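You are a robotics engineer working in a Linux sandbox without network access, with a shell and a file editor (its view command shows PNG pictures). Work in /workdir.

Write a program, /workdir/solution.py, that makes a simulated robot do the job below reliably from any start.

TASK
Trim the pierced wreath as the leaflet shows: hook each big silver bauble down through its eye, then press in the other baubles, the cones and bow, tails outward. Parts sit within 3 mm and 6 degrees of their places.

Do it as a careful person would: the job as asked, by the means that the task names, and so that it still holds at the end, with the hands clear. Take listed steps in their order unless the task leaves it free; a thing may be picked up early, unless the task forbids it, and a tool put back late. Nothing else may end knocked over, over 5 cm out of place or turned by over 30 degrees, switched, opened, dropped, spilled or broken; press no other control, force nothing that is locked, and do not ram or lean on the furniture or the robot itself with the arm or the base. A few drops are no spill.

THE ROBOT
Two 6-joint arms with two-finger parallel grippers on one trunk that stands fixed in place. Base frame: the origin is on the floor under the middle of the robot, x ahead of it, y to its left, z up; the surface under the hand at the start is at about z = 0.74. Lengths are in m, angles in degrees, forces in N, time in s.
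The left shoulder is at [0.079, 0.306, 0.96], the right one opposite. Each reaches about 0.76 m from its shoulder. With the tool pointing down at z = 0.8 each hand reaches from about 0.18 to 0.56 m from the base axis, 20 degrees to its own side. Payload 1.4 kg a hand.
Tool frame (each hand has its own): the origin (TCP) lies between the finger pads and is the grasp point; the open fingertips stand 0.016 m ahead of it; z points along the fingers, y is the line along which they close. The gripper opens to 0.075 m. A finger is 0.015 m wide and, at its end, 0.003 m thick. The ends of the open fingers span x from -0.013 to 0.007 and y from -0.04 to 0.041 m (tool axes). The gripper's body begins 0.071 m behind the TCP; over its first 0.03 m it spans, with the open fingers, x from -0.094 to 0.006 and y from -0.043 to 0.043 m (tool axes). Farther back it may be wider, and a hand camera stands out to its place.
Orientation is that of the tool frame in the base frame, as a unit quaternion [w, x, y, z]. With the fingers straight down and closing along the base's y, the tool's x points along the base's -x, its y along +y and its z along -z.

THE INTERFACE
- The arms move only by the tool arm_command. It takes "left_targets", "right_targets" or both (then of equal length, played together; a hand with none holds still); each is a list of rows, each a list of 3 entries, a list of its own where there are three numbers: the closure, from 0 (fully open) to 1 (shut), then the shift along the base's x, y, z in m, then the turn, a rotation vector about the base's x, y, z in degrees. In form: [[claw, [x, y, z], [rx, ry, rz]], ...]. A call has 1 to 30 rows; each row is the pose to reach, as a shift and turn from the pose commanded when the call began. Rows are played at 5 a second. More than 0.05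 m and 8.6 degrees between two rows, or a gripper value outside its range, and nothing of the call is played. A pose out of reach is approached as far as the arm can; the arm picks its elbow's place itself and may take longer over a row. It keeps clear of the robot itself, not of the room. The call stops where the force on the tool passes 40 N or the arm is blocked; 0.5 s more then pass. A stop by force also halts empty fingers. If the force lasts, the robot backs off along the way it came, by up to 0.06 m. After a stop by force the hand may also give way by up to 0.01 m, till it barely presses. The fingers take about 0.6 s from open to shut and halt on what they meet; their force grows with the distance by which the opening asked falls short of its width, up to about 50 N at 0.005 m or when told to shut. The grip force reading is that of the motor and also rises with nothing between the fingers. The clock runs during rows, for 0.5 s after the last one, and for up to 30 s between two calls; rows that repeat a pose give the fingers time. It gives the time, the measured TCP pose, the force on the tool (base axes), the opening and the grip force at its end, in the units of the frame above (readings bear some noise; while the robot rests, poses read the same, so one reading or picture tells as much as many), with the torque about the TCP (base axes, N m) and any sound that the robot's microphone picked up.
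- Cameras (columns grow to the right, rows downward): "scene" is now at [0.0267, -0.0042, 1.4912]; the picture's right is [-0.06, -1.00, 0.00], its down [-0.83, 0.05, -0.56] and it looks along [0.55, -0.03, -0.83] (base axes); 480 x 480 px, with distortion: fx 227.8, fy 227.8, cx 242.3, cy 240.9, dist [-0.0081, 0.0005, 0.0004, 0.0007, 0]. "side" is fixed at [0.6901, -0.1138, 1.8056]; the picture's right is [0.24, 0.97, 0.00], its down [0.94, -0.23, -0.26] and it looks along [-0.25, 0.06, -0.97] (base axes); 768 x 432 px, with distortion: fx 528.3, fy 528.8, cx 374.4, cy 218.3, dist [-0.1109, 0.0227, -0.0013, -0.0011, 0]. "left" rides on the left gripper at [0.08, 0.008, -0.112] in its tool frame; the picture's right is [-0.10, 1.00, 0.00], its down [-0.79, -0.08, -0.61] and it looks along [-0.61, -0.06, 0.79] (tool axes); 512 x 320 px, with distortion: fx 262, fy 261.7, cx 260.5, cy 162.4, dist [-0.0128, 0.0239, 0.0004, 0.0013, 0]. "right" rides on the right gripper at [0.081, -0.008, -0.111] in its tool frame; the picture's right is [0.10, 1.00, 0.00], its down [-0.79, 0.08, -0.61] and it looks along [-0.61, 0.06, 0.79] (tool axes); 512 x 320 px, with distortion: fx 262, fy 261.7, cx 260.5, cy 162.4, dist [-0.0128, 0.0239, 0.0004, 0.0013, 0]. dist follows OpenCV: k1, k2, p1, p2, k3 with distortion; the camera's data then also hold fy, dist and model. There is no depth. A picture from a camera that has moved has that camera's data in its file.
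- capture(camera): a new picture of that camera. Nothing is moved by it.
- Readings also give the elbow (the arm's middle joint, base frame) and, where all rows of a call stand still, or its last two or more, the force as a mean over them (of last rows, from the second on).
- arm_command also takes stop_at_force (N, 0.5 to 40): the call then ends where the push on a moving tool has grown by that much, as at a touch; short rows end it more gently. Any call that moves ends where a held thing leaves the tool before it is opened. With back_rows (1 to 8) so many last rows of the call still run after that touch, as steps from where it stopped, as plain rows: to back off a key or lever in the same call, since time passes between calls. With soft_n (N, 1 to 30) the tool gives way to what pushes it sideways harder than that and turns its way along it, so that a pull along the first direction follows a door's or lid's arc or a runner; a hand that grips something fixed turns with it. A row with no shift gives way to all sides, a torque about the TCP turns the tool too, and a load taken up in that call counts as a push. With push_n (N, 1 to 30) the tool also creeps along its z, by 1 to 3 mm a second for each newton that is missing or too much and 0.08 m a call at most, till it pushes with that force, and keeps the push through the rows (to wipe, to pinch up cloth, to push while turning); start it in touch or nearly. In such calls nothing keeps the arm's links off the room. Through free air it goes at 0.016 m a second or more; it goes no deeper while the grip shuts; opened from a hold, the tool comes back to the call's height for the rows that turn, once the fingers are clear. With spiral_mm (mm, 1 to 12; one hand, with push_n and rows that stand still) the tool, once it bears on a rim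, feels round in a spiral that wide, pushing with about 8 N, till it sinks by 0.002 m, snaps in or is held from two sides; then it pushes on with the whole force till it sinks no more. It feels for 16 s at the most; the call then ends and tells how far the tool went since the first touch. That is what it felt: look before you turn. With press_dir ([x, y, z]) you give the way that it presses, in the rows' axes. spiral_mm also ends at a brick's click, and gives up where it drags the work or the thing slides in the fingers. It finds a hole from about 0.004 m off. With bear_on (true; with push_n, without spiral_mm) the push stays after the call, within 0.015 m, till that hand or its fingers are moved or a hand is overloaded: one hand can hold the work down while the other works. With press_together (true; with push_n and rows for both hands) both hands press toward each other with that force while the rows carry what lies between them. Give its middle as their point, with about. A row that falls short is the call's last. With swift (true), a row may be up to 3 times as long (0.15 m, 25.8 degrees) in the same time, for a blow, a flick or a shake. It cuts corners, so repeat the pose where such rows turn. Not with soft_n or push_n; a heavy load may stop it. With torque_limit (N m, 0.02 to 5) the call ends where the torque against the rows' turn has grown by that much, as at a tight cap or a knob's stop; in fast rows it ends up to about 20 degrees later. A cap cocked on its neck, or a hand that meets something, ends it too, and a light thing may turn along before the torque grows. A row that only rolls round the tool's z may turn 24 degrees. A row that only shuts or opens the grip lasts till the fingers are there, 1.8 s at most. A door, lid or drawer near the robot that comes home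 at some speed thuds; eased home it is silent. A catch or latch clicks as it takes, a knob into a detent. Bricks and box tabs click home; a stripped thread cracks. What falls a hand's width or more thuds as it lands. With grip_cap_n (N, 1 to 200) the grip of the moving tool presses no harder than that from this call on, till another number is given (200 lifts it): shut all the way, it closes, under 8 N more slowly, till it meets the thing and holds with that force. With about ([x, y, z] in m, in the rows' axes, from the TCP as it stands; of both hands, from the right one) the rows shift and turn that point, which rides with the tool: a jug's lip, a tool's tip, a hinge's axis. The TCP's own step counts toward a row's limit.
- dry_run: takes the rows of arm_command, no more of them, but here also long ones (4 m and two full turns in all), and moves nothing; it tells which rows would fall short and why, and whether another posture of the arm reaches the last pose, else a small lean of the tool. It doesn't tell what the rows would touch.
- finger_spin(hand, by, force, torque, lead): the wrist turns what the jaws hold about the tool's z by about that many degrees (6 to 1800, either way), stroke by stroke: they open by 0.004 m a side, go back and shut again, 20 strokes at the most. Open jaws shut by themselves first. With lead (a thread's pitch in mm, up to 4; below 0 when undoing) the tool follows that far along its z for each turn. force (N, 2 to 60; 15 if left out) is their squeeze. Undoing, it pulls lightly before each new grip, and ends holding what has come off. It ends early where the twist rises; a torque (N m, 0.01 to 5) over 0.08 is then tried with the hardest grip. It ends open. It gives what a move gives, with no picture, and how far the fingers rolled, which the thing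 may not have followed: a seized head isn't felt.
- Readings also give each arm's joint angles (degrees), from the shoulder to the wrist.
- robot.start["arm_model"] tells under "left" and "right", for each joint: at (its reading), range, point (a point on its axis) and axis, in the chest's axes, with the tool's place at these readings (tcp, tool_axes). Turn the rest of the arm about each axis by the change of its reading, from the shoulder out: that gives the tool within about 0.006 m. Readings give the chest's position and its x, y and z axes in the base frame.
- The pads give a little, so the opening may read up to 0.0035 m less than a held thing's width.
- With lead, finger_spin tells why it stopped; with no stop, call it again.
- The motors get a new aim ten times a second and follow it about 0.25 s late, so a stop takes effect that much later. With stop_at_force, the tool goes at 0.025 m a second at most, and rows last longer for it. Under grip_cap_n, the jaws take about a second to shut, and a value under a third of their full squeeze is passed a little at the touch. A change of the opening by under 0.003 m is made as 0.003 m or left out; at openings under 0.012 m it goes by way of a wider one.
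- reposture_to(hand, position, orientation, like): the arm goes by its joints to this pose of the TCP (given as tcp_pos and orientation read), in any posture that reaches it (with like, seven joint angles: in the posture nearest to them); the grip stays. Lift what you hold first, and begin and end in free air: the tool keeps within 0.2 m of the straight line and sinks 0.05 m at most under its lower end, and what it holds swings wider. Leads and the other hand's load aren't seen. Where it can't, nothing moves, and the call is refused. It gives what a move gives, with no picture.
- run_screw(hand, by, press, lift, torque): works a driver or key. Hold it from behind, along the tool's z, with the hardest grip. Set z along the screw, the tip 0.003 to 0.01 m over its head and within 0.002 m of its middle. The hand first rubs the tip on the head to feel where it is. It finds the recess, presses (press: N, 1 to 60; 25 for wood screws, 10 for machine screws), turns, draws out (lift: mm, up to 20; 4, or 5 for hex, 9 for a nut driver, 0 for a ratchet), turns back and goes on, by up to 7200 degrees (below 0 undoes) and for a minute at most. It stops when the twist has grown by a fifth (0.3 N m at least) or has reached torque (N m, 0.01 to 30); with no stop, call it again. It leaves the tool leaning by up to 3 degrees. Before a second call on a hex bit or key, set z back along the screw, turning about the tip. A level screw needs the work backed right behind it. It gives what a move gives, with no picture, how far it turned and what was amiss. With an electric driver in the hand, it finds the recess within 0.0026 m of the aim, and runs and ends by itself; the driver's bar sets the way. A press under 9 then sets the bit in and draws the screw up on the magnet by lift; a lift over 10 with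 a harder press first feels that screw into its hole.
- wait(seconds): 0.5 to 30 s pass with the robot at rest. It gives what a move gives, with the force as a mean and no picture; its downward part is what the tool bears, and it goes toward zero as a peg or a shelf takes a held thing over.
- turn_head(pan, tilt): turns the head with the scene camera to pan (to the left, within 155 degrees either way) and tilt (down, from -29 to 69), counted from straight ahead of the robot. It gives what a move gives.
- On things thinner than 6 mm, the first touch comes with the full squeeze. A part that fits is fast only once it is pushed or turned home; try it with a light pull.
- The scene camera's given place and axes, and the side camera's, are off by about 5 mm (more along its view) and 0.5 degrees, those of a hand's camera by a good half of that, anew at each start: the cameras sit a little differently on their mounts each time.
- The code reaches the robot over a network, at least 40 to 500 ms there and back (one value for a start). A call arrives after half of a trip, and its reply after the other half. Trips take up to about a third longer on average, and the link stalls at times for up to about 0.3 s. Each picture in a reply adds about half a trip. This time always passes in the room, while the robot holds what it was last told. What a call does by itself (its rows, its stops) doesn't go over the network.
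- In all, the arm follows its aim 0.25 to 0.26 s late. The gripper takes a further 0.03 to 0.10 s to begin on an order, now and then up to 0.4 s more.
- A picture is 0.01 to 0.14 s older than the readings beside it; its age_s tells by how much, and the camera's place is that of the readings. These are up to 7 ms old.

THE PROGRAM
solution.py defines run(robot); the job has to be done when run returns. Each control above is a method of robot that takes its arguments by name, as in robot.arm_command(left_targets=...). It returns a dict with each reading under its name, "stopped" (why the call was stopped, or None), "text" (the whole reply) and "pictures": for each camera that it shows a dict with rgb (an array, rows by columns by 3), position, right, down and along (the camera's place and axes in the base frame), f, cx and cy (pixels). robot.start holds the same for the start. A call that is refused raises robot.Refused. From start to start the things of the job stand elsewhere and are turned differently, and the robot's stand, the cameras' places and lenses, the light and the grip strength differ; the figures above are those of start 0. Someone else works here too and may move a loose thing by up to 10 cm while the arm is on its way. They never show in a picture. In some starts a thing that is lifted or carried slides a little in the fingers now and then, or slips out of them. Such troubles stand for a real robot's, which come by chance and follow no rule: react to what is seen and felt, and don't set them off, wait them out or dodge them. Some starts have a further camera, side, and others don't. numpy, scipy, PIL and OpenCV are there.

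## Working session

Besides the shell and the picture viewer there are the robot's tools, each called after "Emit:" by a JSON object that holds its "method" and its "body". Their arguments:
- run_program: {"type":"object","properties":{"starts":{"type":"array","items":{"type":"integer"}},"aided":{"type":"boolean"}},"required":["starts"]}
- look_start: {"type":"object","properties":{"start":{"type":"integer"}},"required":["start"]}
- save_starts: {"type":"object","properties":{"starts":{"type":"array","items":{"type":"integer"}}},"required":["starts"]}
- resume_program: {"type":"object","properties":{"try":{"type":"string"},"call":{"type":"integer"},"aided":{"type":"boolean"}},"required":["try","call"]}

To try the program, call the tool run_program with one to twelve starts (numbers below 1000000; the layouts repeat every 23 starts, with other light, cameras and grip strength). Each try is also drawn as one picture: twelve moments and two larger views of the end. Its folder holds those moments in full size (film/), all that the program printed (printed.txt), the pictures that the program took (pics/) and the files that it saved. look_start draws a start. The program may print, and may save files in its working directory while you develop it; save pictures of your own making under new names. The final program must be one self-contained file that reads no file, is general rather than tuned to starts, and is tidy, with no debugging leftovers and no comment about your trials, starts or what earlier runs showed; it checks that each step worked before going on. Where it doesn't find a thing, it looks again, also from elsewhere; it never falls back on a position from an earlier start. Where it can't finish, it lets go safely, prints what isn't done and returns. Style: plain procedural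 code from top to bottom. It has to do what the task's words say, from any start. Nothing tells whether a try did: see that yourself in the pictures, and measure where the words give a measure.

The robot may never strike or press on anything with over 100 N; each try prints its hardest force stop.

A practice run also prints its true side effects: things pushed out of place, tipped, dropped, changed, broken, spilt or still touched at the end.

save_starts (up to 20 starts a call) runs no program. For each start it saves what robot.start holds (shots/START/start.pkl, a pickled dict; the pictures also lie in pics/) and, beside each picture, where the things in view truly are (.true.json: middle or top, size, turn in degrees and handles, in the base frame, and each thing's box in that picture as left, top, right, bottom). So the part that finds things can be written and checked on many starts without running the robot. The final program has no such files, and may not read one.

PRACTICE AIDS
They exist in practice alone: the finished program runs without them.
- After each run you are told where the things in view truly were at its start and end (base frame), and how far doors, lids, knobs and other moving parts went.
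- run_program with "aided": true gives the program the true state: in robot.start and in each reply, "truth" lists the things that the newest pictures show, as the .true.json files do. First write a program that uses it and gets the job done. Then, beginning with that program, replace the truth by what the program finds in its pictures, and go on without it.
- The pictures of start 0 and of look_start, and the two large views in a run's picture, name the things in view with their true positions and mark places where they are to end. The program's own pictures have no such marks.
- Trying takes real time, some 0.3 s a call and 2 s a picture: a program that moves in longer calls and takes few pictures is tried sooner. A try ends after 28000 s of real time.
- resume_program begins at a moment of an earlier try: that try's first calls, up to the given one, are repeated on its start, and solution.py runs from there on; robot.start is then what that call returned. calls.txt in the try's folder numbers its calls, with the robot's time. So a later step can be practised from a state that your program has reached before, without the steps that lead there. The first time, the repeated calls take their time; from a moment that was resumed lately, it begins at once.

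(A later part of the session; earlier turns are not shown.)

```bash
cd /workdir && cat src/b_wreath.py src/c_room.py
```

```text
# ---------------------------------------------------------------- pictures

def project(view, points, T=None):
    """Pixels of points as seen by the view's camera, or by that camera at the pose T."""
    local = carry(inverse(view.pose if T is None else T), points)
    depth = np.maximum(local[..., 2], 0.005)
    x, y = np.clip(local[..., 0] / depth, -2, 2), np.clip(local[..., 1] / depth, -2, 2)
    k1, k2, p1, p2 = view.dist[:4]
    r2 = x * x + y * y
    radial = 1 + r2 * (k1 + r2 * k2)
    bent = np.stack([x * radial + 2 * p1 * x * y + p2 * (r2 + 2 * x * x),
                     y * radial + 2 * p2 * x * y + p1 * (r2 + 2 * y * y)], -1)
    return bent * view.focal + view.centre


def rays(view, pixels):
    K = np.array([[view.focal[0], 0, view.centre[0]], [0, view.focal[1], view.centre[1]], [0, 0, 1]])
    flat = cv2.undistortPoints(np.array(pixels, float).reshape(-1, 1, 2), K, view.dist)[:, 0]
    return unit(np.c_[flat, np.ones(len(flat))] @ view.pose[:3, :3].T)


def sample(image, pixels):
    grid = pixels.astype(np.float32).reshape(len(pixels), -1, 2)
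    values = cv2.remap(image, grid, None, cv2.INTER_LINEAR, borderMode=cv2.BORDER_REPLICATE)
    return values.reshape(pixels.shape[:-1] + image.shape[2:])


BODY_PIECES = [np.array(list(itertools.product(*spans))) for spans in (((-0.08, -0.008), (-0.036, 0.036), (-0.2, -0.08)),
                                                                       ((0, 0.106), (-0.025, 0.025), (-0.14, -0.1)))]


def gripper_pieces(gap):
    """The gripper as convex sets of corners in the tool frame."""
    finger = FINGER_POINTS[:, :3] + [0, gap / 2, 0]
    halves = [finger[finger[:, 2] > -0.032], finger[finger[:, 2] < -0.03]]
    slide = np.array(list(itertools.product((-0.098, 0.012), (-0.045, 0.045), (-0.085, -0.055))))
    return halves + [half * [1, -1, 1] for half in halves] + [slide]


def blot(view, pieces, grow):
    mask = np.zeros(view.rgb.shape[:2], np.uint8)
    for corners in pieces:
        cv2.fillConvexPoly(mask, cv2.convexHull(np.round(project(view, corners)).astype(np.int32)), 1)
    return cv2.dilate(mask, np.ones((2 * grow + 1, 2 * grow + 1), np.uint8))


def make_view(picture, arm=None):
    view = Record(rgb=picture["rgb"].astype(np.float32) + 12, dist=np.array(picture.get("dist", np.zeros(5)), float),
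                  focal=np.array([picture["f"], picture.get("fy", picture["f"])]),
                  centre=np.array([picture["cx"], picture["cy"]]), arm=arm, cues={})
    view.free = np.pad(np.ones(np.array(view.rgb.shape[:2]) - 6, np.float32), 3)
    if arm is None:
        axes = np.stack([picture["right"], picture["down"], picture["along"]], 1)
        view.pose = pose(picture["position"], Rotation.from_matrix(axes).as_matrix())
    else:
        view.q, view.lean, view.tool = arm.q, arm.lean, tool_of(arm)
        view.pose, view.rgb = view.tool @ mount(arm), view.rgb * arm.gains
        view.free *= 1 - blot(view, [carry(view.tool, piece) for piece in gripper_pieces(arm.gap)], 4)
        other = other_arm(arm)
        pieces = [carry(tool_of(other), piece) for piece in gripper_pieces(other.gap) + BODY_PIECES]
        view.free *= 1 - blot(view, [piece for piece in pieces if carry(inverse(view.pose), piece)[:, 2].min() > 0.02], 2)
        arm.view = view
    return view


def look(arm=None):
    """A new picture from an arm's camera, or from the head."""
    name = arm.name if arm else "scene"
    return make_view(world.robot.capture(camera=name)["pictures"][name], arm)


def in_sight(eye, points, spheres):
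    """Whether no sphere stands between the eye and each point."""
    if not len(spheres):
        return np.ones(points.shape[:-1], bool)
    sight, offsets = points - eye, spheres[:, :3] - eye
    along = unit(sight) @ offsets.T
    aside = (offsets ** 2).sum(1) - along ** 2
    return ~((aside < spheres[:, 3] ** 2) & (along > 0) & (along < norm(sight)[..., None])).any(-1)


def seen(view, points, T=None):
    return sample(view.free, project(view, points, T)[:, None])[:, 0] > 0.99


def table_map(view, T, low, high, cell):
    """The picture laid flat on the xy-plane of the frame T, and where it shows that plane."""
    x, y = np.meshgrid(np.arange(low[0], high[0], cell), np.arange(low[1], high[1], cell), indexing="ij")
    pixels = project(view, carry(T, np.stack([x, y, 0 * x], -1)))
    return sample(view.rgb, pixels), sample(view.free, pixels) > 0.99


def standpoints(arm, target, near, far, slant=60 * DEG):
    """Joint angles and camera poses from which the target shows above the fingers."""
    count = 4000
    lean = np.arccos(random.uniform(np.cos(slant), 1, count))
    sight = turn(2, random.uniform(-np.pi, np.pi, count)) @ turn(1, np.pi - lean)
    squint = turn(0, -random.uniform(13, 23, count) * DEG) @ turn(1, random.uniform(-22, 22, count) * DEG)
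    cameras = sight @ turn(2, random.uniform(-np.pi, np.pi, count)) @ squint
    cameras[:, :3, 3] = target - sight[:, :3, 2] * random.uniform(near, far, count)[:, None]
    q = joints_for(arm, cameras @ inverse(mount(arm)))
    reached = joint_room(q) > 4 * DEG
    return q[reached], cameras[reached]


def safe_ones(arm, q, merit, count, room=0.015):
    """The indices of about count of the best joint angles at which the arm has room."""
    order, found = np.argsort(-merit), []
    for first in range(0, len(q), 40):
        if len(found) < count:
            batch = order[first:first + 40]
            found += list(batch[room_at(arm, q[batch]) > room])
    return np.array(found, int)


def look_from_best(arm, q, merit, room=0.015):
    """Go to the best of the given joint angles that is safe, and take a picture."""
    merit = merit - 0.15 * norm((q - arm.q) * [1.5, 1.5, 1, 0.6, 0.6, 0.4])
    for i in safe_ones(arm, q, merit, 8, room)[:8]:
        try:
            travel(arm, q[i])
            return look(arm)
        except Trouble as trouble:
            print(trouble)
    raise Trouble(f"the {arm.name} arm has no place to look from")


# ---------------------------------------------------------------- the wreath

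# The leaflet's plan: each place's kind and its angle on the circle of holes, the bow at the bottom.
PLACES = [("silver", -28.48), ("silver", -151.51), ("silver", 82.46), ("hook", -9.3), ("hook", -170.84),
          ("hook", 101.79), ("red", 54.95), ("red", -56), ("red", -124), ("gold", 12.43), ("gold", 167.5),
          ("gold", 123.54), ("cone", 33.58), ("cone", 145.46), ("bow", -90)]
HOLE_CIRCLE, OUTER_RIM, INNER_RIM, RIM_ROUNDING, CHAMFER = 0.112, 0.1369, 0.0869, 0.0026, 0.0017
WREATH_COLOUR = np.array([170, 181, 123])
BORES = {"silver": 0.0178, "red": 0.0056, "gold": 0.0056, "cone": 0.0022, "bow": 0.0022, "hook": 0.0015}


def greenness(rgb):
    return np.log(rgb) @ np.array([-0.75, 1, -0.25], np.float32)


def ball_rims(eye, centres, radius):
    """Points around each ball that lie on its outline as seen from the eye."""
    sight = centres - eye
    across = unit(np.cross(sight, [0.8, 0.6, 0.01]))
    radius = radius / np.sqrt(1 - np.minimum(radius / norm(sight), 0.9) ** 2)
    axes = np.stack([across, np.cross(unit(sight), across)], 1) * radius[:, None, None]
    return centres[:, None] + polar(1, np.arange(32) * np.pi / 16)[:, :2] @ axes


def wreath_outline(eye):
    """Points on the edges of the wreath's top, holes and baubles, with tangents, weights and bores, in its frame."""
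    edges = []
    for radius, side, count in ((OUTER_RIM, 1, 180), (INNER_RIM, -1, 120)):
        out = polar(1, np.arange(count) * 2 * np.pi / count)
        core = out * (radius - side * RIM_ROUNDING) - UP * RIM_ROUNDING
        slope = np.arctan2(-side * ((eye - core) * out).sum(1), (eye - core)[:, 2])
        angle = np.where(slope > 0, np.pi / 2 - slope, 0.9)[:, None]
        edges.append((core + RIM_ROUNDING * (out * side * np.sin(angle) + UP * np.cos(angle)),
                      side * np.cross(UP, out), np.where(slope > 0.15, 1, 0.3), np.full(count, radius)))
    for kind, angle in PLACES:
        count, chamfer = {"silver": 32, "red": 16, "gold": 16}.get(kind, 8), CHAMFER * (kind != "silver")
        out = polar(1, np.arange(count) * 2 * np.pi / count)
        throat = polar(HOLE_CIRCLE, angle * DEG, -chamfer) + out * BORES[kind]
        covered = ((eye - throat) * out).sum(1) > (eye - throat)[:, 2]
        edges.append((throat + covered[:, None] * chamfer * (out + UP), np.cross(out, UP),
                      np.full(count, 1 if count > 8 else 0.7), np.full(count, BORES[kind])))
    for part in world.parts:
        if part.place is not None and part.shape.radius:
            centre = carry(inverse(world.wreath), part.pose[None, :3, 3])[0]
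            rim = ball_rims(eye, centre[None], part.shape.radius)[0]
            edges.append((rim, np.cross(rim - centre, unit(eye - centre)) / part.shape.radius, np.full(32, 0.5), np.zeros(32)))
    return [np.concatenate(column) for column in zip(*edges)]


def edge_profiles(image, pixels, normals, reach):
    """Colours just inside and outside of each pixel, as it slides by half pixels along its normal."""
    slide = np.arange(-reach - 2, reach + 2.01, 0.5)
    line = pixels[:, None] + normals[:, None] * slide[:, None]
    across = normals[:, None, ::-1] * [-0.7, 0.7]
    profile = (sample(image, line - across) + sample(image, line) + sample(image, line + across)) / 3
    smooth = (profile[:, :-3] + profile[:, 1:-2] + profile[:, 2:-1] + profile[:, 3:]) / 4
    return slide[4:-4], smooth[:, :-5], smooth[:, 5:], profile[:, 4:-4]


def strongest(slide, strength, merit):
    """Where along each profile the best peak of strength lies, how strong it is and its merit."""
    peak = np.zeros(strength.shape, bool)
    peak[:, 1:-1] = (strength[:, 1:-1] >= strength[:, 2:]) & (strength[:, 1:-1] >= strength[:, :-2])
    i, j = np.arange(len(peak)), np.clip((merit * peak).argmax(1), 1, len(slide) - 2)
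    before, at, after = strength[i, j - 1], strength[i, j], strength[i, j + 1]
    between = np.clip((before - after) / np.minimum(before - 2 * at + after, -1e-6), -1, 1)
    return slide[j] + 0.25 * between, at, (merit * peak)[i, j]


SMALL_STEPS = np.vstack([np.zeros(6), np.eye(6) * 1e-5])


def fit_wreath(view, camera, reaches, spread):
    """Refine the camera's pose in the wreath's frame; gives it, its information and the share of edges met."""
    prior, stiffness = camera, np.diag(np.repeat(spread, 3) ** -2.0)
    covers = placed(inverse(world.wreath), np.vstack(part_spheres() + [np.zeros((0, 4))])) + [0, 0, 0, 0.003]
    for held in world.parts:
        if held.holder:
            T = camera @ inverse(view.pose) @ tool_of(held.holder) @ held.in_hand
            covers = np.vstack([covers, placed(T, held.shape.spheres) + [0, 0, 0, 0.004]])
    for reach in reaches:
        points, tangents, weights, bores = wreath_outline(camera[:3, 3])
        use = seen(view, points, camera) & in_sight(camera[:3, 3], points * 0.99 + camera[:3, 3] * 0.01, covers)
        use &= (bores > 0.003) | (bores == 0) | (reach < 4)
        if use.sum() < 40:
            return camera, None, 0.0
        points, tangents, weights, bores = points[use], tangents[use], weights[use], bores[use]
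        pixels = project(view, points, camera)
        normals = unit(project(view, points + tangents * 1e-4, camera) - pixels)[:, ::-1] * [-1, 1]
        slide, inside, outside, _ = edge_profiles(view.rgb, pixels, normals, reach)
        step = (inside - outside) / inside.mean((1, 2), keepdims=True)
        strength = np.where(((bores > 0.05) | (bores == 0))[:, None], norm(step) / 1.7, step.mean(2))
        merit = np.minimum(strength, 0.3 + 0.1 * strength) * ((greenness(inside) > 0.06) | (bores == 0)[:, None])
        offset, strength, merit = strongest(slide, strength, merit * np.exp(-0.5 * (slide / reach) ** 2))
        found, trust = pixels + normals * offset[:, None], weights * np.minimum(strength / 0.2, 1) * (merit > 0.05)
        for _ in range(3):
            misses = ((project(view, points, nudged(camera, SMALL_STEPS)) - found) * normals).sum(-1)
            miss, J = misses[0], (misses[1:] - misses[0]).T / 1e-5
            weighted = J.T * trust / (1 + (4 * miss / reach) ** 2) / 0.5
            information = weighted @ J
            camera = nudged(camera, -np.linalg.solve(information + stiffness,
                                                     weighted @ miss + stiffness @ difference(camera, prior)))
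    met = (merit > 0.05) & (np.abs(miss) < 0.8)
    shares = [np.average(met[group], weights=weights[group]) if group.sum() > 7 else 0.0
              for group in (bores > 0.05, bores < 0.05)]
    return camera, information, min(shares)


def centre_on_green(view, camera, span):
    """Shift the camera in the wreath's frame till the green ring lies where it should."""
    cell, size = 0.003, 0.15
    colours, shown = table_map(view, view.pose @ inverse(camera), [-size - span] * 2, [size + span] * 2, cell)
    green, light = (greenness(colours) > 0.08) & shown, np.log(colours).mean(2)
    if green.sum() < 50:
        return camera
    green &= light > np.median(light[green]) - 0.35
    radius = np.hypot(*np.meshgrid(*[np.arange(-size, size, cell)] * 2))
    ring = np.where((radius > INNER_RIM) & (radius < OUTER_RIM), 1, -0.5 * ((radius > 0.07) & (radius < size)))
    match = cv2.matchTemplate(np.where(green, 1, -0.5 * shown).astype(np.float32), ring.astype(np.float32),
                              cv2.TM_CCORR)
    return shifted(camera, np.r_[span - cell * np.array(np.unravel_index(match.argmax(), match.shape)), 0])


def spins_of_holes(view, camera, span):
    """The camera turned about the wreath's axis so that dark spots lie on its holes, likeliest first."""
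    angles = np.arange(0, 360, 0.5)
    pixels = project(view, polar(np.arange(0.095, 0.128, MM), angles[:, None] * DEG), camera)
    colours = sample(view.rgb, pixels)
    light = np.log(colours).mean(2)
    shown = ((sample(view.free, pixels) > 0.99) & (greenness(colours) > 0.03)).mean(1) > 0.6
    dark = np.clip(np.percentile(light, 75, axis=1) - light[:, 12:21].mean(1), 0, 0.5) * shown
    pattern = np.zeros(len(angles))
    for kind, angle in PLACES:
        away = (angles - angle + 180) % 360 - 180
        bump = np.exp(-0.5 * (away / 1.6) ** 2) - 0.4 * np.exp(-0.5 * (away / 4) ** 2)
        pattern += {"silver": 0, "hook": 0.1, "cone": 0.4, "bow": 0.4}.get(kind, 1) * bump
    shifts = np.arange(-2 * span, 2 * span + 1)
    match = np.array([dark @ np.roll(pattern, shift) for shift in shifts])
    peaks = [i for i in np.argsort(-match) if match[i] == match[max(i - 6, 0):i + 7].max()]
    return [turn(2, -shifts[i] * 0.5 * DEG) @ camera for i in peaks[:4]]


def search_wreath(view, span):
    """The camera's pose in the wreath's frame where the wreath may lie up to span off and turned any way."""
    spread = (0.02, 3 * DEG)
    camera = centre_on_green(view, inverse(world.wreath) @ view.pose, span)
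    camera = fit_wreath(view, camera, (14, 9, 6), spread)[0]
    return max((fit_wreath(view, spun, (6, 4, 3, 2, 2), spread) for spun in spins_of_holes(view, camera, 180)),
               key=lambda fit: fit[2])


def levelled(T, height):
    return pose([*T[:2, 3], height]) @ turn(2, heading(T[:3, 0]))


def glance_at_wreath():
    """Find the wreath roughly in the head camera's picture."""
    if world.wreath is None:
        world.wreath = pose([0.45, 0, WREATH_TOP])
    for pan, tilt in ((0, 60), (15, 52), (-15, 66)):
        take_readings(world.robot.turn_head(pan=pan, tilt=tilt))
        view = look()
        camera = centre_on_green(view, inverse(world.wreath) @ view.pose, 0.3)
        T = levelled(view.pose @ inverse(camera), WREATH_TOP)
        colours, _ = table_map(view, T, (-0.15, -0.15), (0.15, 0.15), 0.005)
        if (greenness(colours) > 0.08).mean() > 0.22:
            world.wreath = T
            return view
    raise Trouble("the wreath is not to be seen")


# ---------------------------------------------------------------- calibration

WREATH_SPREAD = np.array([0.05, 0.05, 0.0003, 0.0005, 0.0005, 0.2])
READING_NOISE = np.repeat([0.35 * MM, 0.06 * DEG], 3)


def predicted_cameras(arm, q, lean, unknowns, wreath):
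    """Camera poses in the wreath's frame for sets of unknowns: the arm's errors and a nudge of the wreath."""
    errors = unknowns[..., None, :-6]
    return inverse(nudged(wreath, unknowns[..., None, -6:])) @ true_tool(arm, q, lean, errors) @ mount(arm, errors)


def solve_errors(views, wreath):
    """Fit both arms' errors and the wreath's pose to views of the wreath; gives each arm's covariance."""
    arms, size = list(world.arms.values()), len(ERROR_MEAN)
    mean, spread = np.r_[ERROR_MEAN, ERROR_MEAN, np.zeros(6)], np.r_[ERROR_SPREAD, ERROR_SPREAD, WREATH_SPREAD]
    x = np.r_[arms[0].errors, arms[1].errors, difference(world.wreath, wreath)]
    columns = {arm.name: np.r_[k * size:(k + 1) * size, 2 * size:2 * size + 6] for k, arm in enumerate(arms)}
    for rounds in range(6):
        normal, gradient = np.diag(spread ** -2), (x - mean) / spread ** 2
        for arm in arms:
            own, c = [view for view in views if view.arm is arm], columns[arm.name]
            if not own:
                continue
            q, lean, cameras, weights = (np.array([getattr(view, key) for view in own])
                                         for key in ("q", "lean", "camera", "weight"))
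            trials = x[c] + np.vstack([np.zeros(len(c)), np.eye(len(c)) * 1e-6])
            misses = difference(predicted_cameras(arm, q, lean, trials, wreath), cameras)
            J = np.moveaxis(misses[1:] - misses[0], 0, -1) / 1e-6
            if rounds > 1:
                weights = weights / (1 + np.einsum("ni,nij,nj->n", misses[0], weights, misses[0]) / 15)[:, None, None]
            normal[np.ix_(c, c)] += np.einsum("nia,nib->ab", J, weights @ J)
            gradient[c] += np.einsum("nia,nij,nj->a", J, weights, misses[0])
        x = x - np.linalg.solve(normal, gradient)
    for arm in arms:
        arm.errors = x[columns[arm.name][:size]]
    world.wreath = nudged(wreath, x[-6:])
    return {name: np.linalg.inv(normal)[np.ix_(c, c)] for name, c in columns.items()}


def sensitivity(arm, q):
    """The camera poses expected at the joint angles q, and how they change with the unknowns."""
    unknowns = np.r_[arm.errors, np.zeros(6)]
    trials = unknowns + np.vstack([np.zeros(len(unknowns)), np.eye(len(unknowns)) * 1e-6])
    cameras = predicted_cameras(arm, q, 0.0, trials, world.wreath)
    return cameras[0], np.moveaxis(difference(cameras[1:], cameras[0]), 0, -1) / 1e-6


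def sight_wreath(arm, covariance, rough):
    """Look at the wreath from where it tells most about the arm's errors; None if it is not made out."""
    targets = carry(world.wreath, polar(0.03 if rough else 0.08, random.uniform(0, 2 * np.pi, 4000)))
    near, far, slant = (0.3, 0.4, 40) if rough else (0.2, 0.32, 55)
    q, cameras = (column[:200] for column in standpoints(arm, targets, near, far, slant * DEG))
    J = sensitivity(arm, q)[1] / (2 * READING_NOISE[:, None])
    gain = np.linalg.slogdet(np.eye(6) + J @ covariance @ np.swapaxes(J, 1, 2))[1]
    ring = carry(world.wreath, polar(HOLE_CIRCLE, np.arange(0, 360, 10) * DEG))
    shown = np.array([seen(arm.view, ring, camera).mean() for camera in cameras])
    view = look_from_best(arm, q, gain * np.minimum(shown / (0.8 if rough else 0.55), 1) ** 3, 0.04 if rough else 0.02)
    view.camera, information, share = search_wreath(view, 0.06)
    if share < 0.5:
        return None
    view.weight = np.linalg.inv(2 * np.linalg.inv(information + np.eye(6)) + np.diag(READING_NOISE ** 2))
    return view


def surprise(view, covariance):
    expected, J = sensitivity(view.arm, view.q[None])
    miss = difference(view.camera, expected[0])
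    return miss @ np.linalg.solve(J[0] @ covariance @ J[0].T + np.linalg.inv(view.weight), miss)


def balance_colours(arm, views):
    """Take the cast out of an arm's camera, by the colour in which it shows the wreath's top."""
    ring, colours = polar(0.097, np.arange(0, 360, 3) * DEG), []
    for view in views:
        if view.arm is arm:
            colours += list(sample(view.rgb, project(view, ring, view.camera)[None])[0, seen(view, ring, view.camera)])
    arm.gains = (arm.gains * WREATH_COLOUR / np.median(colours, 0)).astype(np.float32)


def calibrate():
    """Learn the arms' errors from pictures of the wreath, which has to lie still meanwhile."""
    left, right = world.arms.values()
    left.errors, right.errors = ERROR_MEAN.copy(), ERROR_MEAN.copy()
    glance_at_wreath()
    views, guess = [], world.wreath
    covariances = solve_errors(views, guess)
    for arm, total in ((left, 11), (right, 23), (left, 24)):
        park(other_arm(arm))
        misses = 0
        while len(views) < total:
            view = sight_wreath(arm, covariances[arm.name], sum(v.arm is arm for v in views) < 3)
            if view and not views:
                guess = world.wreath = levelled(view.pose @ inverse(view.camera), WREATH_TOP)
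            if view and surprise(view, covariances[arm.name]) < 80:
                views, misses = views + [view], 0
                covariances = solve_errors(views, guess)
            elif (misses := misses + 1) == 3:
                raise Trouble("the wreath is not where it was")
    park(left)
    for arm in (left, right):
        balance_colours(arm, views)
    return views


# ---------------------------------------------------------------- the table

LEAFLET_LEAN = 29 * DEG
LEAFLET_SIZE = np.array([0.155, 0.212])
BOARD_TOP = 0.7675
BOARDS = {"left": ([-0.035, 0.29], np.array([0.1205, 0.0705])), "right": ([-0.012, -0.295], np.array([0.1505, 0.0705]))}
DIMPLES = np.array([[-0.075, 0.025], [0, 0.025], [0.075, 0.025]])


def fit_plate(views, centre, lean, size, span, cell):
    """Shift and turn a light rectangle about the vertical till its outline has the most contrast."""
    along = np.linspace(-0.95, 0.95, 16 if span > 0.02 else 40)[:, None]
    sides = [(np.array(normal), np.array(normal[::-1])) for normal in ((1, 0), (-1, 0), (0, 1), (0, -1))]
    edge = np.vstack([(normal + along * tangent) * size for normal, tangent in sides])
    out = np.repeat([normal for normal, _ in sides], len(along), 0) * (cell + 0.5 * MM)
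    outline = carry(lean, np.c_[np.vstack([edge - out, edge + out]), np.zeros(2 * len(edge))])
    steps = np.arange(-span, span + cell / 2, cell)
    shifts = np.array(list(itertools.product(steps, steps, [0])))
    lights = [np.dstack([np.log(view.rgb.sum(-1)), view.free]) for view in views]
    best = (-np.inf, centre)
    for angle in steps[::2] / 0.35:
        T = centre @ turn(2, angle)
        merit = -(norm(shifts) + abs(angle) * 0.1) / span
        for view, light in zip(views, lights):
            inside, outside = np.split(sample(light, project(view, carry(T, outline) + shifts[:, None])), 2, 1)
            shown = np.minimum(inside[..., 1], outside[..., 1]) > 0.99
            merit += (np.clip(inside[..., 0] - outside[..., 0], -0.1, 0.3) * shown).sum(1)
        best = max(best, (merit.max(), shifted(T, shifts[merit.argmax()])), key=lambda pair: pair[0])
    return best[1]


def find_leaflet(view):
    """The leaflet leans back behind the wreath; the space behind it is kept clear of too."""
    lean = turn(1, LEAFLET_LEAN - np.pi / 2) @ pose([LEAFLET_SIZE[0], 0, 0])
    foot = pose([world.wreath[0, 3] + 0.21, world.wreath[1, 3], TABLE])
    foot = fit_plate([view], foot, lean, LEAFLET_SIZE, 0.08, 0.005)
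    world.boxes["leaflet"] = (foot @ lean @ pose([0, 0, -0.06]), np.r_[LEAFLET_SIZE + 0.008, 0.068])


def find_board(name, views, searches=((0.08, 0.005), (0.012, 0.002), (0.004, 0.001))):
    """Find the perforated board on one side of the wreath, in ever finer searches."""
    beside, size = BOARDS[name]
    top = shifted(world.boxes[name][0], 0.03 * UP) if name in world.boxes else pose([*world.wreath[:2, 3] + beside, BOARD_TOP])
    for span, cell in searches:
        top = fit_plate(views, top, np.eye(4), size, span, cell)
    world.boxes[name] = (shifted(top, -0.03 * UP), np.r_[size + 0.0005, 0.03])


def survey(arm):
    """Pictures that show each spot on the arm's side of the table at least twice."""
    side, middle = np.sign(arm.shoulder[1]), world.wreath[:3, 3]
    spots = np.array([[middle[0] + x, middle[1] + side * y, TABLE] for x in np.arange(-0.23, 0.33, 0.03)
                      for y in np.arange(-0.03, 0.54, 0.03)])
    spots = spots[(distance_to_wreath(spots) > 0) & (distance_to_box(spots, world.boxes["leaflet"]) > 0)]
    wanted, views = np.full(len(spots), 2.0), []
    while len(views) < 10 and (wanted > 0).mean() > 0.04:
        targets = spots[random.choice(len(spots), 4000, p=(wanted + 0.01) / (wanted + 0.01).sum())]
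        q, cameras = (column[:200] for column in standpoints(arm, targets, 0.27, 0.42, 50 * DEG))
        merit = np.array([np.minimum(shown_well(arm.view, spots, camera), wanted).sum() for camera in cameras])
        views.append(look_from_best(arm, q, 6 * merit / merit.max(), 0.02))
        wanted = np.maximum(wanted - shown_well(views[-1], spots, views[-1].pose), 0)
    return views


def shown_well(view, spots, camera):
    sight = camera[:3, 3] - spots
    passing = spots + sight * ((TRUNK[0][2, 3] - TABLE) / sight[:, 2:])
    return (seen(view, spots, camera) & (norm(sight) < 0.48) & (unit(sight)[:, 2] > 0.6)
            & (distance_to_box(passing, TRUNK) > 0.01)) * 1.0
```

```bash
cd /workdir && cat src/d_shapes.py src/e_fit.py
```

```text
# ---------------------------------------------------------------- the parts' shapes, in mm and upright as they end

def globe(count):
    k = np.arange(count) + 0.5
    z = 1 - 2 * k / count
    return polar(np.sqrt(1 - z * z), k * np.pi * (3 - np.sqrt(5)), z)


def lathe(profile, count=24):
    return np.vstack([polar(radius, np.arange(count) * 2 * np.pi / count, z) for radius, z in profile])


def rounded_box(half, radius):
    return np.sign(globe(150)) * (np.array(half) - radius) + globe(150) * radius


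def beads(start, end, count, radius):
    return np.c_[np.linspace(start, end, count), np.full(count, radius)]


def in_metres(kind, materials, importance, probes, solids, wires=(), **lengths):
    """A shape: convex solids and thin wires with their materials, probes of its colours and spheres that fill it."""
    return Record(kind=kind, materials=materials, importance=np.array(importance),
                  probes=[(name, np.array(points) * MM, weight) for name, points, weight in probes],
                  solids=[solid * MM for solid in solids], wires=[wire * MM for wire in wires],
                  **{name: np.array(length) * MM for name, length in lengths.items()})


def small_bauble(kind, radius):
    return in_metres(kind, [kind] * 2, [0.2, 1], [(kind, np.linspace([0, 0, -25], [0, 0, -31], 4), 1)],
                     [globe(800) * radius, lathe([(5.1, -19), (5.1, -30.8)])], radius=radius, core=23.5,
                     marks=[[0, 0, -31]], spheres=[[0, 0, 0, 21], [0, 0, -22, 5], [0, 0, -26.5, 5.4]])


def big_bauble():
    eye, arc = turn(1, 114 * DEG), np.linspace(0.5, 2 * np.pi - 0.5, 24)
    ring = carry(eye, np.c_[0 * arc, 5.44 * np.sin(arc), 40.8 - 5.44 * np.cos(arc)])
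    cap = carry(eye, np.linspace([0, 0, 32], [0, 0, 36], 3))
    return in_metres("silver", ["silver", "silver", "wire"], [0.1, 0.5, 1], [("wire", np.vstack([ring[::2], cap]), 1)],
                     [globe(800) * 28.45, carry(eye, lathe([(4.7, 28), (4.7, 34.9)]))], [ring], radius=28.45, core=31,
                     marks=ring[[12]], spheres=np.vstack([[0, 0, 0, 28.5], [28, 0, -12.5, 5],
                                                          np.c_[ring[::3], np.full(8, 0.8)]]))


def hook():
    legs = [np.linspace([-9, 0, -3], [-9, 0, -37], 18), np.linspace([9, 0, -3], [9, 0, -15.5], 9)]
    corners = np.array([[x, 0, z] for x in (-1, 1) for z in (-1, 1)])
    return in_metres("hook", ["bead", "wire", "wire"], [0.5, 1, 1],
                     [("bead", corners * 4.7, 0.7), ("wire", legs[0][3::2], 1), ("wire", legs[1][3::2], 0.4)],
                     [rounded_box([6.15, 3.95, 6.15], 1.7)], legs, radius=0, core=8, marks=[legs[0][-1], legs[1][-1]],
                     spheres=np.vstack([np.c_[corners * 2.4, np.full(4, 4)], beads(*legs[0][[0, -1]], 10, 0.7),
                                        beads(*legs[1][[0, -1]], 4, 0.7)]))


def stem(top, end):
    return lathe([(2.1, top), (2.1, end + 1.3), (1.1, end)], 12)


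def cone():
    body = lathe([(8.9, -15), (12.3, -10), (13.5, -4), (13.3, 3), (11.6, 10), (8.3, 17), (5, 22), (1.5, 25)])
    return in_metres("cone", ["cone", "stem"], [0.3, 1],
                     [("cone", lathe([(7, -12), (10, 0), (7, 12), (1, 21)], 5), 1),
                      ("stem", np.linspace([0, 0, -18], [0, 0, -34], 6), 1)],
                     [body, stem(-15, -34.8)], radius=0, core=13, marks=[[0, 0, -35]],
                     spheres=np.vstack([[[0, 0, -3, 13], [0, 0, 4, 12.5], [0, 0, 13, 9.5], [0, 0, 20, 5]],
                                        beads([0, 0, -18], [0, 0, -32.7], 5, 2.1)]))


def bow():
    """The tails point along x; the knot with its stem lies 8 mm behind the middle."""
    def mirrored(points):
        return np.vstack([points, np.array(points) * [1, -1, 1, 1][:len(points[0])]])

    loop = np.array([[-7, 8.6, 6.6], [-19.2, 14.4, 6.6], [4.7, 25.7, 11.1], [-24.3, 25.9, 11.1], [6.5, 35.1, 9.1],
                     [-28.9, 35.3, 9.1], [7, 36.2, 0.2], [-29.3, 37.6, 0.2], [5.2, 31.8, -6.8], [-26.3, 31.7, -6.8],
                     [0.6, 5.5, -2.3], [-16.2, 5.8, -2.3]])
    inner = np.array([[-3.9, 0.2, -5], [44, 14, -5.8], [32.8, 22, -5.8], [-1.2, 7.5, -5]])
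    outer = np.array([[1.6, 14.8, -5], [36, 34.2, -5.8], [32.8, 22, -5.8], [-1.2, 7.5, -5]])
    ribbon = mirrored([[-8, 0, 0], [-11, 20, 4], [-2, 33, 5], [-21, 30, 5], [10, 8, -5], [24, 14, -5], [40, 15, -5],
                       [35, 27, -5]])
    gaps = mirrored([[38, 0, -5], [54, 18, -5], [28, 42, -5], [-10, 48, 0], [-40, 28, 0], [-32, 0, 0]])
    spheres = mirrored([[-11, 0, 0, 7], [-5, 0, 0, 7], [-9, 13, -1, 5.5], [-6, 21, 1, 7], [-14, 21, 1, 7],
                        [-2, 30, 2, 8.5], [-20, 30, 2, 8.5], [8, 11, -6.5, 1.5], [16, 17, -6.5, 2], [24, 11, -6.5, 2],
                        [26, 23, -6.5, 2], [42, 15, -6.5, 2], [35, 32, -6.5, 2]])
    return in_metres("bow", ["bow", "stem"] + ["bow"] * 6, [1] * 8,
                     [("bow", ribbon, 2), ("bow", gaps, -1), ("stem", np.linspace([-8, 0, -13], [-8, 0, -27], 4), 0.3)],
                     [rounded_box([9.9, 7, 7], 3) - [8, 0, 0], stem(-6, -31.7) - [8, 0, 0]]
                     + [piece * [1, side, 1] for side in (1, -1) for piece in (loop, inner, outer)], radius=0, core=32,
                     marks=[[-8, 0, -31], [44, 0, 0]],
                     spheres=np.vstack([spheres, beads([-8, 0, -12], [-8, 0, -29.6], 5, 2.1)]))


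SHAPES = {shape.kind: shape for shape in (big_bauble(), hook(), small_bauble("red", 20.3), small_bauble("gold", 20.9),
                                          cone(), bow())}


# ---------------------------------------------------------------- fitting shapes to pictures

VIEW_NOISE = np.array([0.7, 0.7, 0.4])
DIMPLE_HEIGHT = 0.7905


def between(value, low, high):
    return np.clip((value - low) / (high - low), 0, 1)


def cue(view, name):
    """How much each pixel looks like one of the parts' materials, from 0 to 1."""
    if name not in view.cues:
        R, G, B = np.log(cv2.GaussianBlur(view.rgb, (0, 0), 0.7)).transpose(2, 0, 1)
        light = cv2.GaussianBlur(np.log(view.rgb.mean(2)), (0, 0), 0.6)
        if name == "wire":
            box = np.ones((5, 5), np.uint8)
            ridges = [cv2.morphologyEx(light, way, box) for way in (cv2.MORPH_TOPHAT, cv2.MORPH_BLACKHAT)]
            likeness = between(np.maximum(*ridges), 0.05, 0.2)
        elif name == "cone":
            rough = np.clip(np.abs(light - cv2.GaussianBlur(light, (0, 0), 1.8)) * 2000, 0, 255).astype(np.uint8)
            likeness = (between(cv2.medianBlur(rough, 5) / 2000, 0.007, 0.025) * between(light, 5.2, 4.7)
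                        * between(R - G, 0.19, 0.29) * between(R - G, 0.7, 0.55) * between(R + B - 2 * G, -0.25, -0.1))
        else:
            likeness = {"red": between(R + B - 2 * G, 0.25, 0.9),
                        "bow": between(R + B - 2 * G, 0.18, 0.4),
                        "gold": between(G - B, 0.4, 0.58) * between(R - G, 0.08, 0.16) * between(R - G, 0.7, 0.55),
                        "bead": between(B - R, 0.2, 0.55),
                        "stem": between(G - 0.85 * R - 0.15 * B, -0.04, 0.08),
                        "silver": between(B - R, -0.35, -0.15) * between(light, 4.3, 4.8)}[name]
        view.cues[name] = (likeness * view.free).astype(np.float32)
    return view.cues[name]


def unhidden(eye, points, parts=()):
    """Whether none of the given parts' spheres and no fixed thing stands between the eye and each point."""
    steps = np.array([1, 5, 10, 16, 24, 34, 48, 70, 100, 140])[:, None] * MM
    on_the_way = points[..., None, :] + unit(eye - points)[..., None, :] * steps
    return distance_to_room(on_the_way.reshape(-1, 3), parts, MM).reshape(on_the_way.shape[:-1]).min(-1) > 0


def outline(shape, view, T):
    """Points on the outline of a shape at the pose T, their normals in the picture and their pieces' numbers."""
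    hulls, rows = [], []
    for piece in shape.solids:
        pixels = project(view, carry(T, piece))
        ring = cv2.convexHull(pixels.astype(np.float32), returnPoints=False)[:, 0]
        ring = np.r_[ring, ring[0]]
        sides = np.diff(pixels[ring], axis=0)
        normals, run = unit(sides)[:, ::-1] * [1, -1], np.r_[0, np.cumsum(norm(sides))]
        at = np.arange(1, run[-1], max(2, run[-1] / 80))
        side = np.searchsorted(run, at) - 1
        share = ((at - run[side]) / norm(sides)[side])[:, None]
        rows.append((piece[ring[side]] * (1 - share) + piece[ring[side + 1]] * share, normals[side]))
        hulls.append((normals, (normals * pixels[ring[:-1]]).sum(1)))
    for wire in shape.wires:
        rows.append((wire, unit(np.gradient(project(view, carry(T, wire)), axis=0))[:, ::-1] * [1, -1]))
    points, normals = (np.concatenate(column) for column in zip(*rows))
    pieces = np.repeat(np.arange(len(rows)), [len(row[0]) for row in rows])
    pixels, outer = project(view, carry(T, points)), np.ones(len(points), bool)
    for k, (sides, limits) in enumerate(hulls):
        outer &= (pieces == k) | ((pixels @ sides.T - limits).max(1) > 1.2)
    return points[outer], normals[outer], pieces[outer]


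def find_edges(part, view, T, reach):
    """Match the visible outline of a part at the pose T to edges and thin lines in the picture."""
    shape = part.shape
    points, normals, pieces = outline(shape, view, T)
    if len(points):
        shown = seen(view, carry(T, points)) & unhidden(view.pose[:3, 3], carry(T, points), part_spheres(part))
        points, normals, pieces = points[shown], normals[shown], pieces[shown]
    if len(points) < 8:
        return None
    pixels = project(view, carry(T, points))
    slide, inside, outside, middle = edge_profiles(view.rgb, pixels, normals, reach + 1.5)
    light = middle.mean((1, 2))[:, None]
    strength = norm(inside - outside)[:, 3:-3] / light / 1.7
    merit = np.minimum(strength, 0.12 + 0.2 * strength) / 0.15
    for name in set(shape.materials) - {"silver", "wire"}:
        own = np.array(shape.materials)[pieces] == name
        if own.any():
            _, within, beyond, _ = edge_profiles(cue(view, name), pixels[own], normals[own], reach + 1.5)
            merit[own] *= np.clip(2 * (within[:, 2:-4] - beyond[:, 4:-2]), 0.05, 1)
    wire = pieces >= len(shape.solids)
    before, after, on = inside[wire, :-6], outside[wire, 6:], middle[wire, 3:-3]
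    strength[wire] = (norm(2 * on - before - after) - 0.8 * norm(before - after)) / light[wire] / 3.4
    merit[wire] = np.clip(strength[wire], 0, 0.1 + 0.2 * strength[wire]) / 0.1
    slide = slide[3:-3]
    offset, _, merit = strongest(slide, strength, merit * np.exp(-0.5 * (slide / reach) ** 2))
    return Record(view=view, points=points, normals=normals, pieces=pieces, trust=np.minimum(merit, 1),
                  found=pixels + normals * offset[:, None])


def edge_misses(edges, T):
    return ((project(edges.view, carry(T, edges.points)) - edges.found) * edges.normals).sum(-1)


def fit_part(part, views, T, stiffness, reaches=(8, 5, 3, 2, 2), prior=None):
    """Refine a part's pose on its outline in the views, in each of which it may be shifted or swollen a little."""
    prior, count = T if prior is None else prior, len(part.shape.materials)
    for reach in reaches:
        matches = [edges for view in views if (edges := find_edges(part, view, T, reach))]
        slips = np.zeros((len(matches), 3))
        for _ in range(3):
            normal, gradient, couplings = stiffness.copy(), stiffness @ difference(T, prior), []
            for edges, slip in zip(matches, slips):
                misses = edge_misses(edges, nudged(T, SMALL_STEPS))
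                J = np.c_[(misses[1:] - misses[0]).T / 1e-5, edges.normals, edges.pieces < len(part.shape.solids)]
                edges.miss = misses[0] + J[:, 6:] @ slip
                weighted = J.T * edges.trust / (1 + (2.5 * edges.miss / reach) ** 2)
                H, g = weighted @ J, weighted @ misses[0]
                own = np.linalg.inv(H[6:, 6:] + np.diag(VIEW_NOISE ** -2))
                normal += H[:6, :6] - H[:6, 6:] @ own @ H[6:, :6]
                gradient += g[:6] - H[:6, 6:] @ own @ g[6:]
                couplings.append((own, H[6:, :6], g[6:]))
            step = -np.linalg.solve(normal, gradient)
            T, slips = nudged(T, step), [-own @ (g + H @ step) for own, H, g in couplings]
    met, expected = np.zeros((2, count))
    for edges in matches:
        met += np.bincount(edges.pieces, (edges.trust > 0.2) & (np.abs(edges.miss) < 1.2), count)
        expected += np.bincount(edges.pieces, minlength=count)
    return Record(pose=T, covariance=np.linalg.inv(normal), met=met, expected=expected, matches=matches, slips=slips)


def probe_merit(shape, views, T):
    """How well the colours agree with the shape at each of the poses T."""
    merit = np.zeros(len(T))
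    for view in views:
        centres = project(view, T[:, None, :3, 3])
        radius = shape.core * view.focal[0] / norm(T[0, :3, 3] - view.pose[:3, 3])
        for name, points, weight in shape.probes:
            pixels = project(view, carry(T, points))
            likeness = cv2.GaussianBlur(cv2.dilate(cue(view, name), np.ones((1 + 2 * (name == "wire"),) * 2)), (0, 0), 1)
            counted = norm(pixels - centres) > radius if norm(points).min() > shape.core else 1
            merit += weight * (sample(likeness - 0.3 * view.free, pixels) * counted).mean(1)
    heights = carry(T, shape.spheres[:, :3])[..., 2] - shape.spheres[:, 3]
    return merit / len(views) - np.maximum(TABLE - 0.002 - heights.min(1), 0) / 0.02 - heights[:, -1] / 0.3


def likely_poses(shape, views, centre, spread):
    """A few distinct poses near a centre that agree best with the colours in the views."""
    T = pose(centre + random.normal(size=(12000, 3)) * spread / 2, Rotation.random(12000, random).as_matrix())
    merit = probe_merit(shape, views, T)
    for keep, angle in ((150, 14), (80, 10), (40, 7), (20, 5), (12, 3), (6, 0)):
        marks, chosen = carry(T, shape.marks), []
        for i in np.argsort(-merit)[:600]:
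            if len(chosen) < keep and (norm(marks[chosen] - marks[i]).max(-1, initial=0) > 0.006).all():
                chosen.append(i)
        T = T[chosen]
        if not angle:
            return T
        steps = random.normal(size=(len(T), 2400 // keep, 6)) * np.repeat([spread * angle / 14, angle * DEG], 3)
        trials = nudged(T[:, None], steps * (np.arange(steps.shape[1]) > 0)[:, None])
        merits = probe_merit(shape, views, trials.reshape(-1, 4, 4)).reshape(len(T), -1)
        T, merit = trials[np.arange(len(T)), merits.argmax(1)], merits.max(1)


def votes(shape, views, centres):
    """How well a blob of the shape's colour and size shows at each centre, over the views that can see it."""
    around = polar(1, np.arange(8) * np.pi / 4)[:, :2]
    total, count = np.zeros((2, len(centres)))
    for view in views:
        pixels, distance = project(view, centres), norm(centres - view.pose[:3, 3])
        shown = seen(view, centres)
        if shown.any():
            shown[shown] = unhidden(view.pose[:3, 3], centres[shown] + UP * shape.core / 2)
        offsets = around * (shape.core * view.focal[0] / distance)[:, None, None]
        likeness = cv2.GaussianBlur(cue(view, shape.materials[0]), (0, 0), 1.5)
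        inner, middle, outer = (sample(likeness, pixels[:, None] + k * offsets).mean(1) for k in (0.3, 0.65, 1.5))
        weight = shown * np.minimum(0.3 / distance, 1.5) ** 2
        total, count = total + weight * ((inner + middle) / 2 - 0.7 * outer), count + weight
    return total / (count + 0.3)


def grid(low, high, cell):
    return np.stack(np.meshgrid(*map(np.arange, low, high, [cell] * 3), indexing="ij"), -1).reshape(-1, 3)


def spring(shift, angle):
    return np.diag(np.r_[np.ones(3) * shift, np.ones(3) * angle] ** -2.0)


def edge_field(view):
    """The direction of the edges in a picture, as the cosine and sine of twice their normal's angle."""
    if "edges" not in view.cues:
        image = cv2.GaussianBlur(np.log(view.rgb), (0, 0), 0.8)
        dx, dy = (cv2.Sobel(image, -1, *order, scale=0.125) for order in ((1, 0), (0, 1)))
        xx, yy, xy = (cv2.GaussianBlur(product.mean(2), (0, 0), 0.7) for product in (dx * dx, dy * dy, dx * dy))
        view.cues["edges"] = np.dstack([xx - yy, 2 * xy]) * (view.free / (xx + yy + 0.012 ** 2))[..., None]
    return view.cues["edges"]


def rim_votes(shape, views, centres):
    """How well the rim of a ball shows around each of a set of centres."""
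    total = np.zeros(len(centres))
    for view in views:
        pixels = project(view, ball_rims(view.pose[:3, 3], centres, shape.radius))
        x, y = unit(np.roll(pixels, 1, 1) - np.roll(pixels, -1, 1)).transpose(2, 0, 1)
        total += (sample(edge_field(view), pixels) * np.dstack([y * y - x * x, -2 * x * y])).sum(-1).mean(1)
    return total / len(views)


def search_part(part, views, centre):
    """The best fit of a part that lies near a centre, turned any way."""
    shape = part.shape
    if shape.kind == "silver":
        centres = np.vstack([grid(np.r_[centre[:2] - 0.034, z], np.r_[centre[:2] + 0.034, z + MM], 1.5 * MM)
                             for z in (TABLE + shape.radius, DIMPLE_HEIGHT)])
        centre = centres[(rim_votes(shape, views, centres) + 0.3 * votes(shape, views, centres)).argmax()]
    else:
        centres = grid(centre - 0.024, centre + 0.024, 0.004)
        centre = centres[votes(shape, views, centres).argmax()]
        if shape.radius:
            centres = grid(centre - 0.012, centre + 0.012, 1.5 * MM)
            centre = centres[rim_votes(shape, views, centres).argmax()]
    return fit_any_way(part, views, centre)


def fit_any_way(part, views, centre):
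    shape = part.shape
    starts = likely_poses(shape, views, centre, 0 if shape.radius else shape.core / 4)
    fits = [fit_part(part, views, T, spring(0.005, 0.2), (5, 3, 2)) for T in starts]
    if shape.kind == "silver":
        level = [pose(centre) @ turn(2, heading(carry(T, shape.marks)[0] - centre)) for T in starts[:3]]
        fits = [fit_part(part, views, T, spring(0.005, [2 * DEG, 2 * DEG, 0.2]), (5, 3, 2)) for T in level] + fits
    fits.insert(0, fit_part(part, views, part.pose, spring(0.003, 0.05)))
    merits = [(fit.met - 0.4 * fit.expected) @ shape.importance - 2 * rank for rank, fit in enumerate(fits)]
    return fits[np.argmax(merits)]
```

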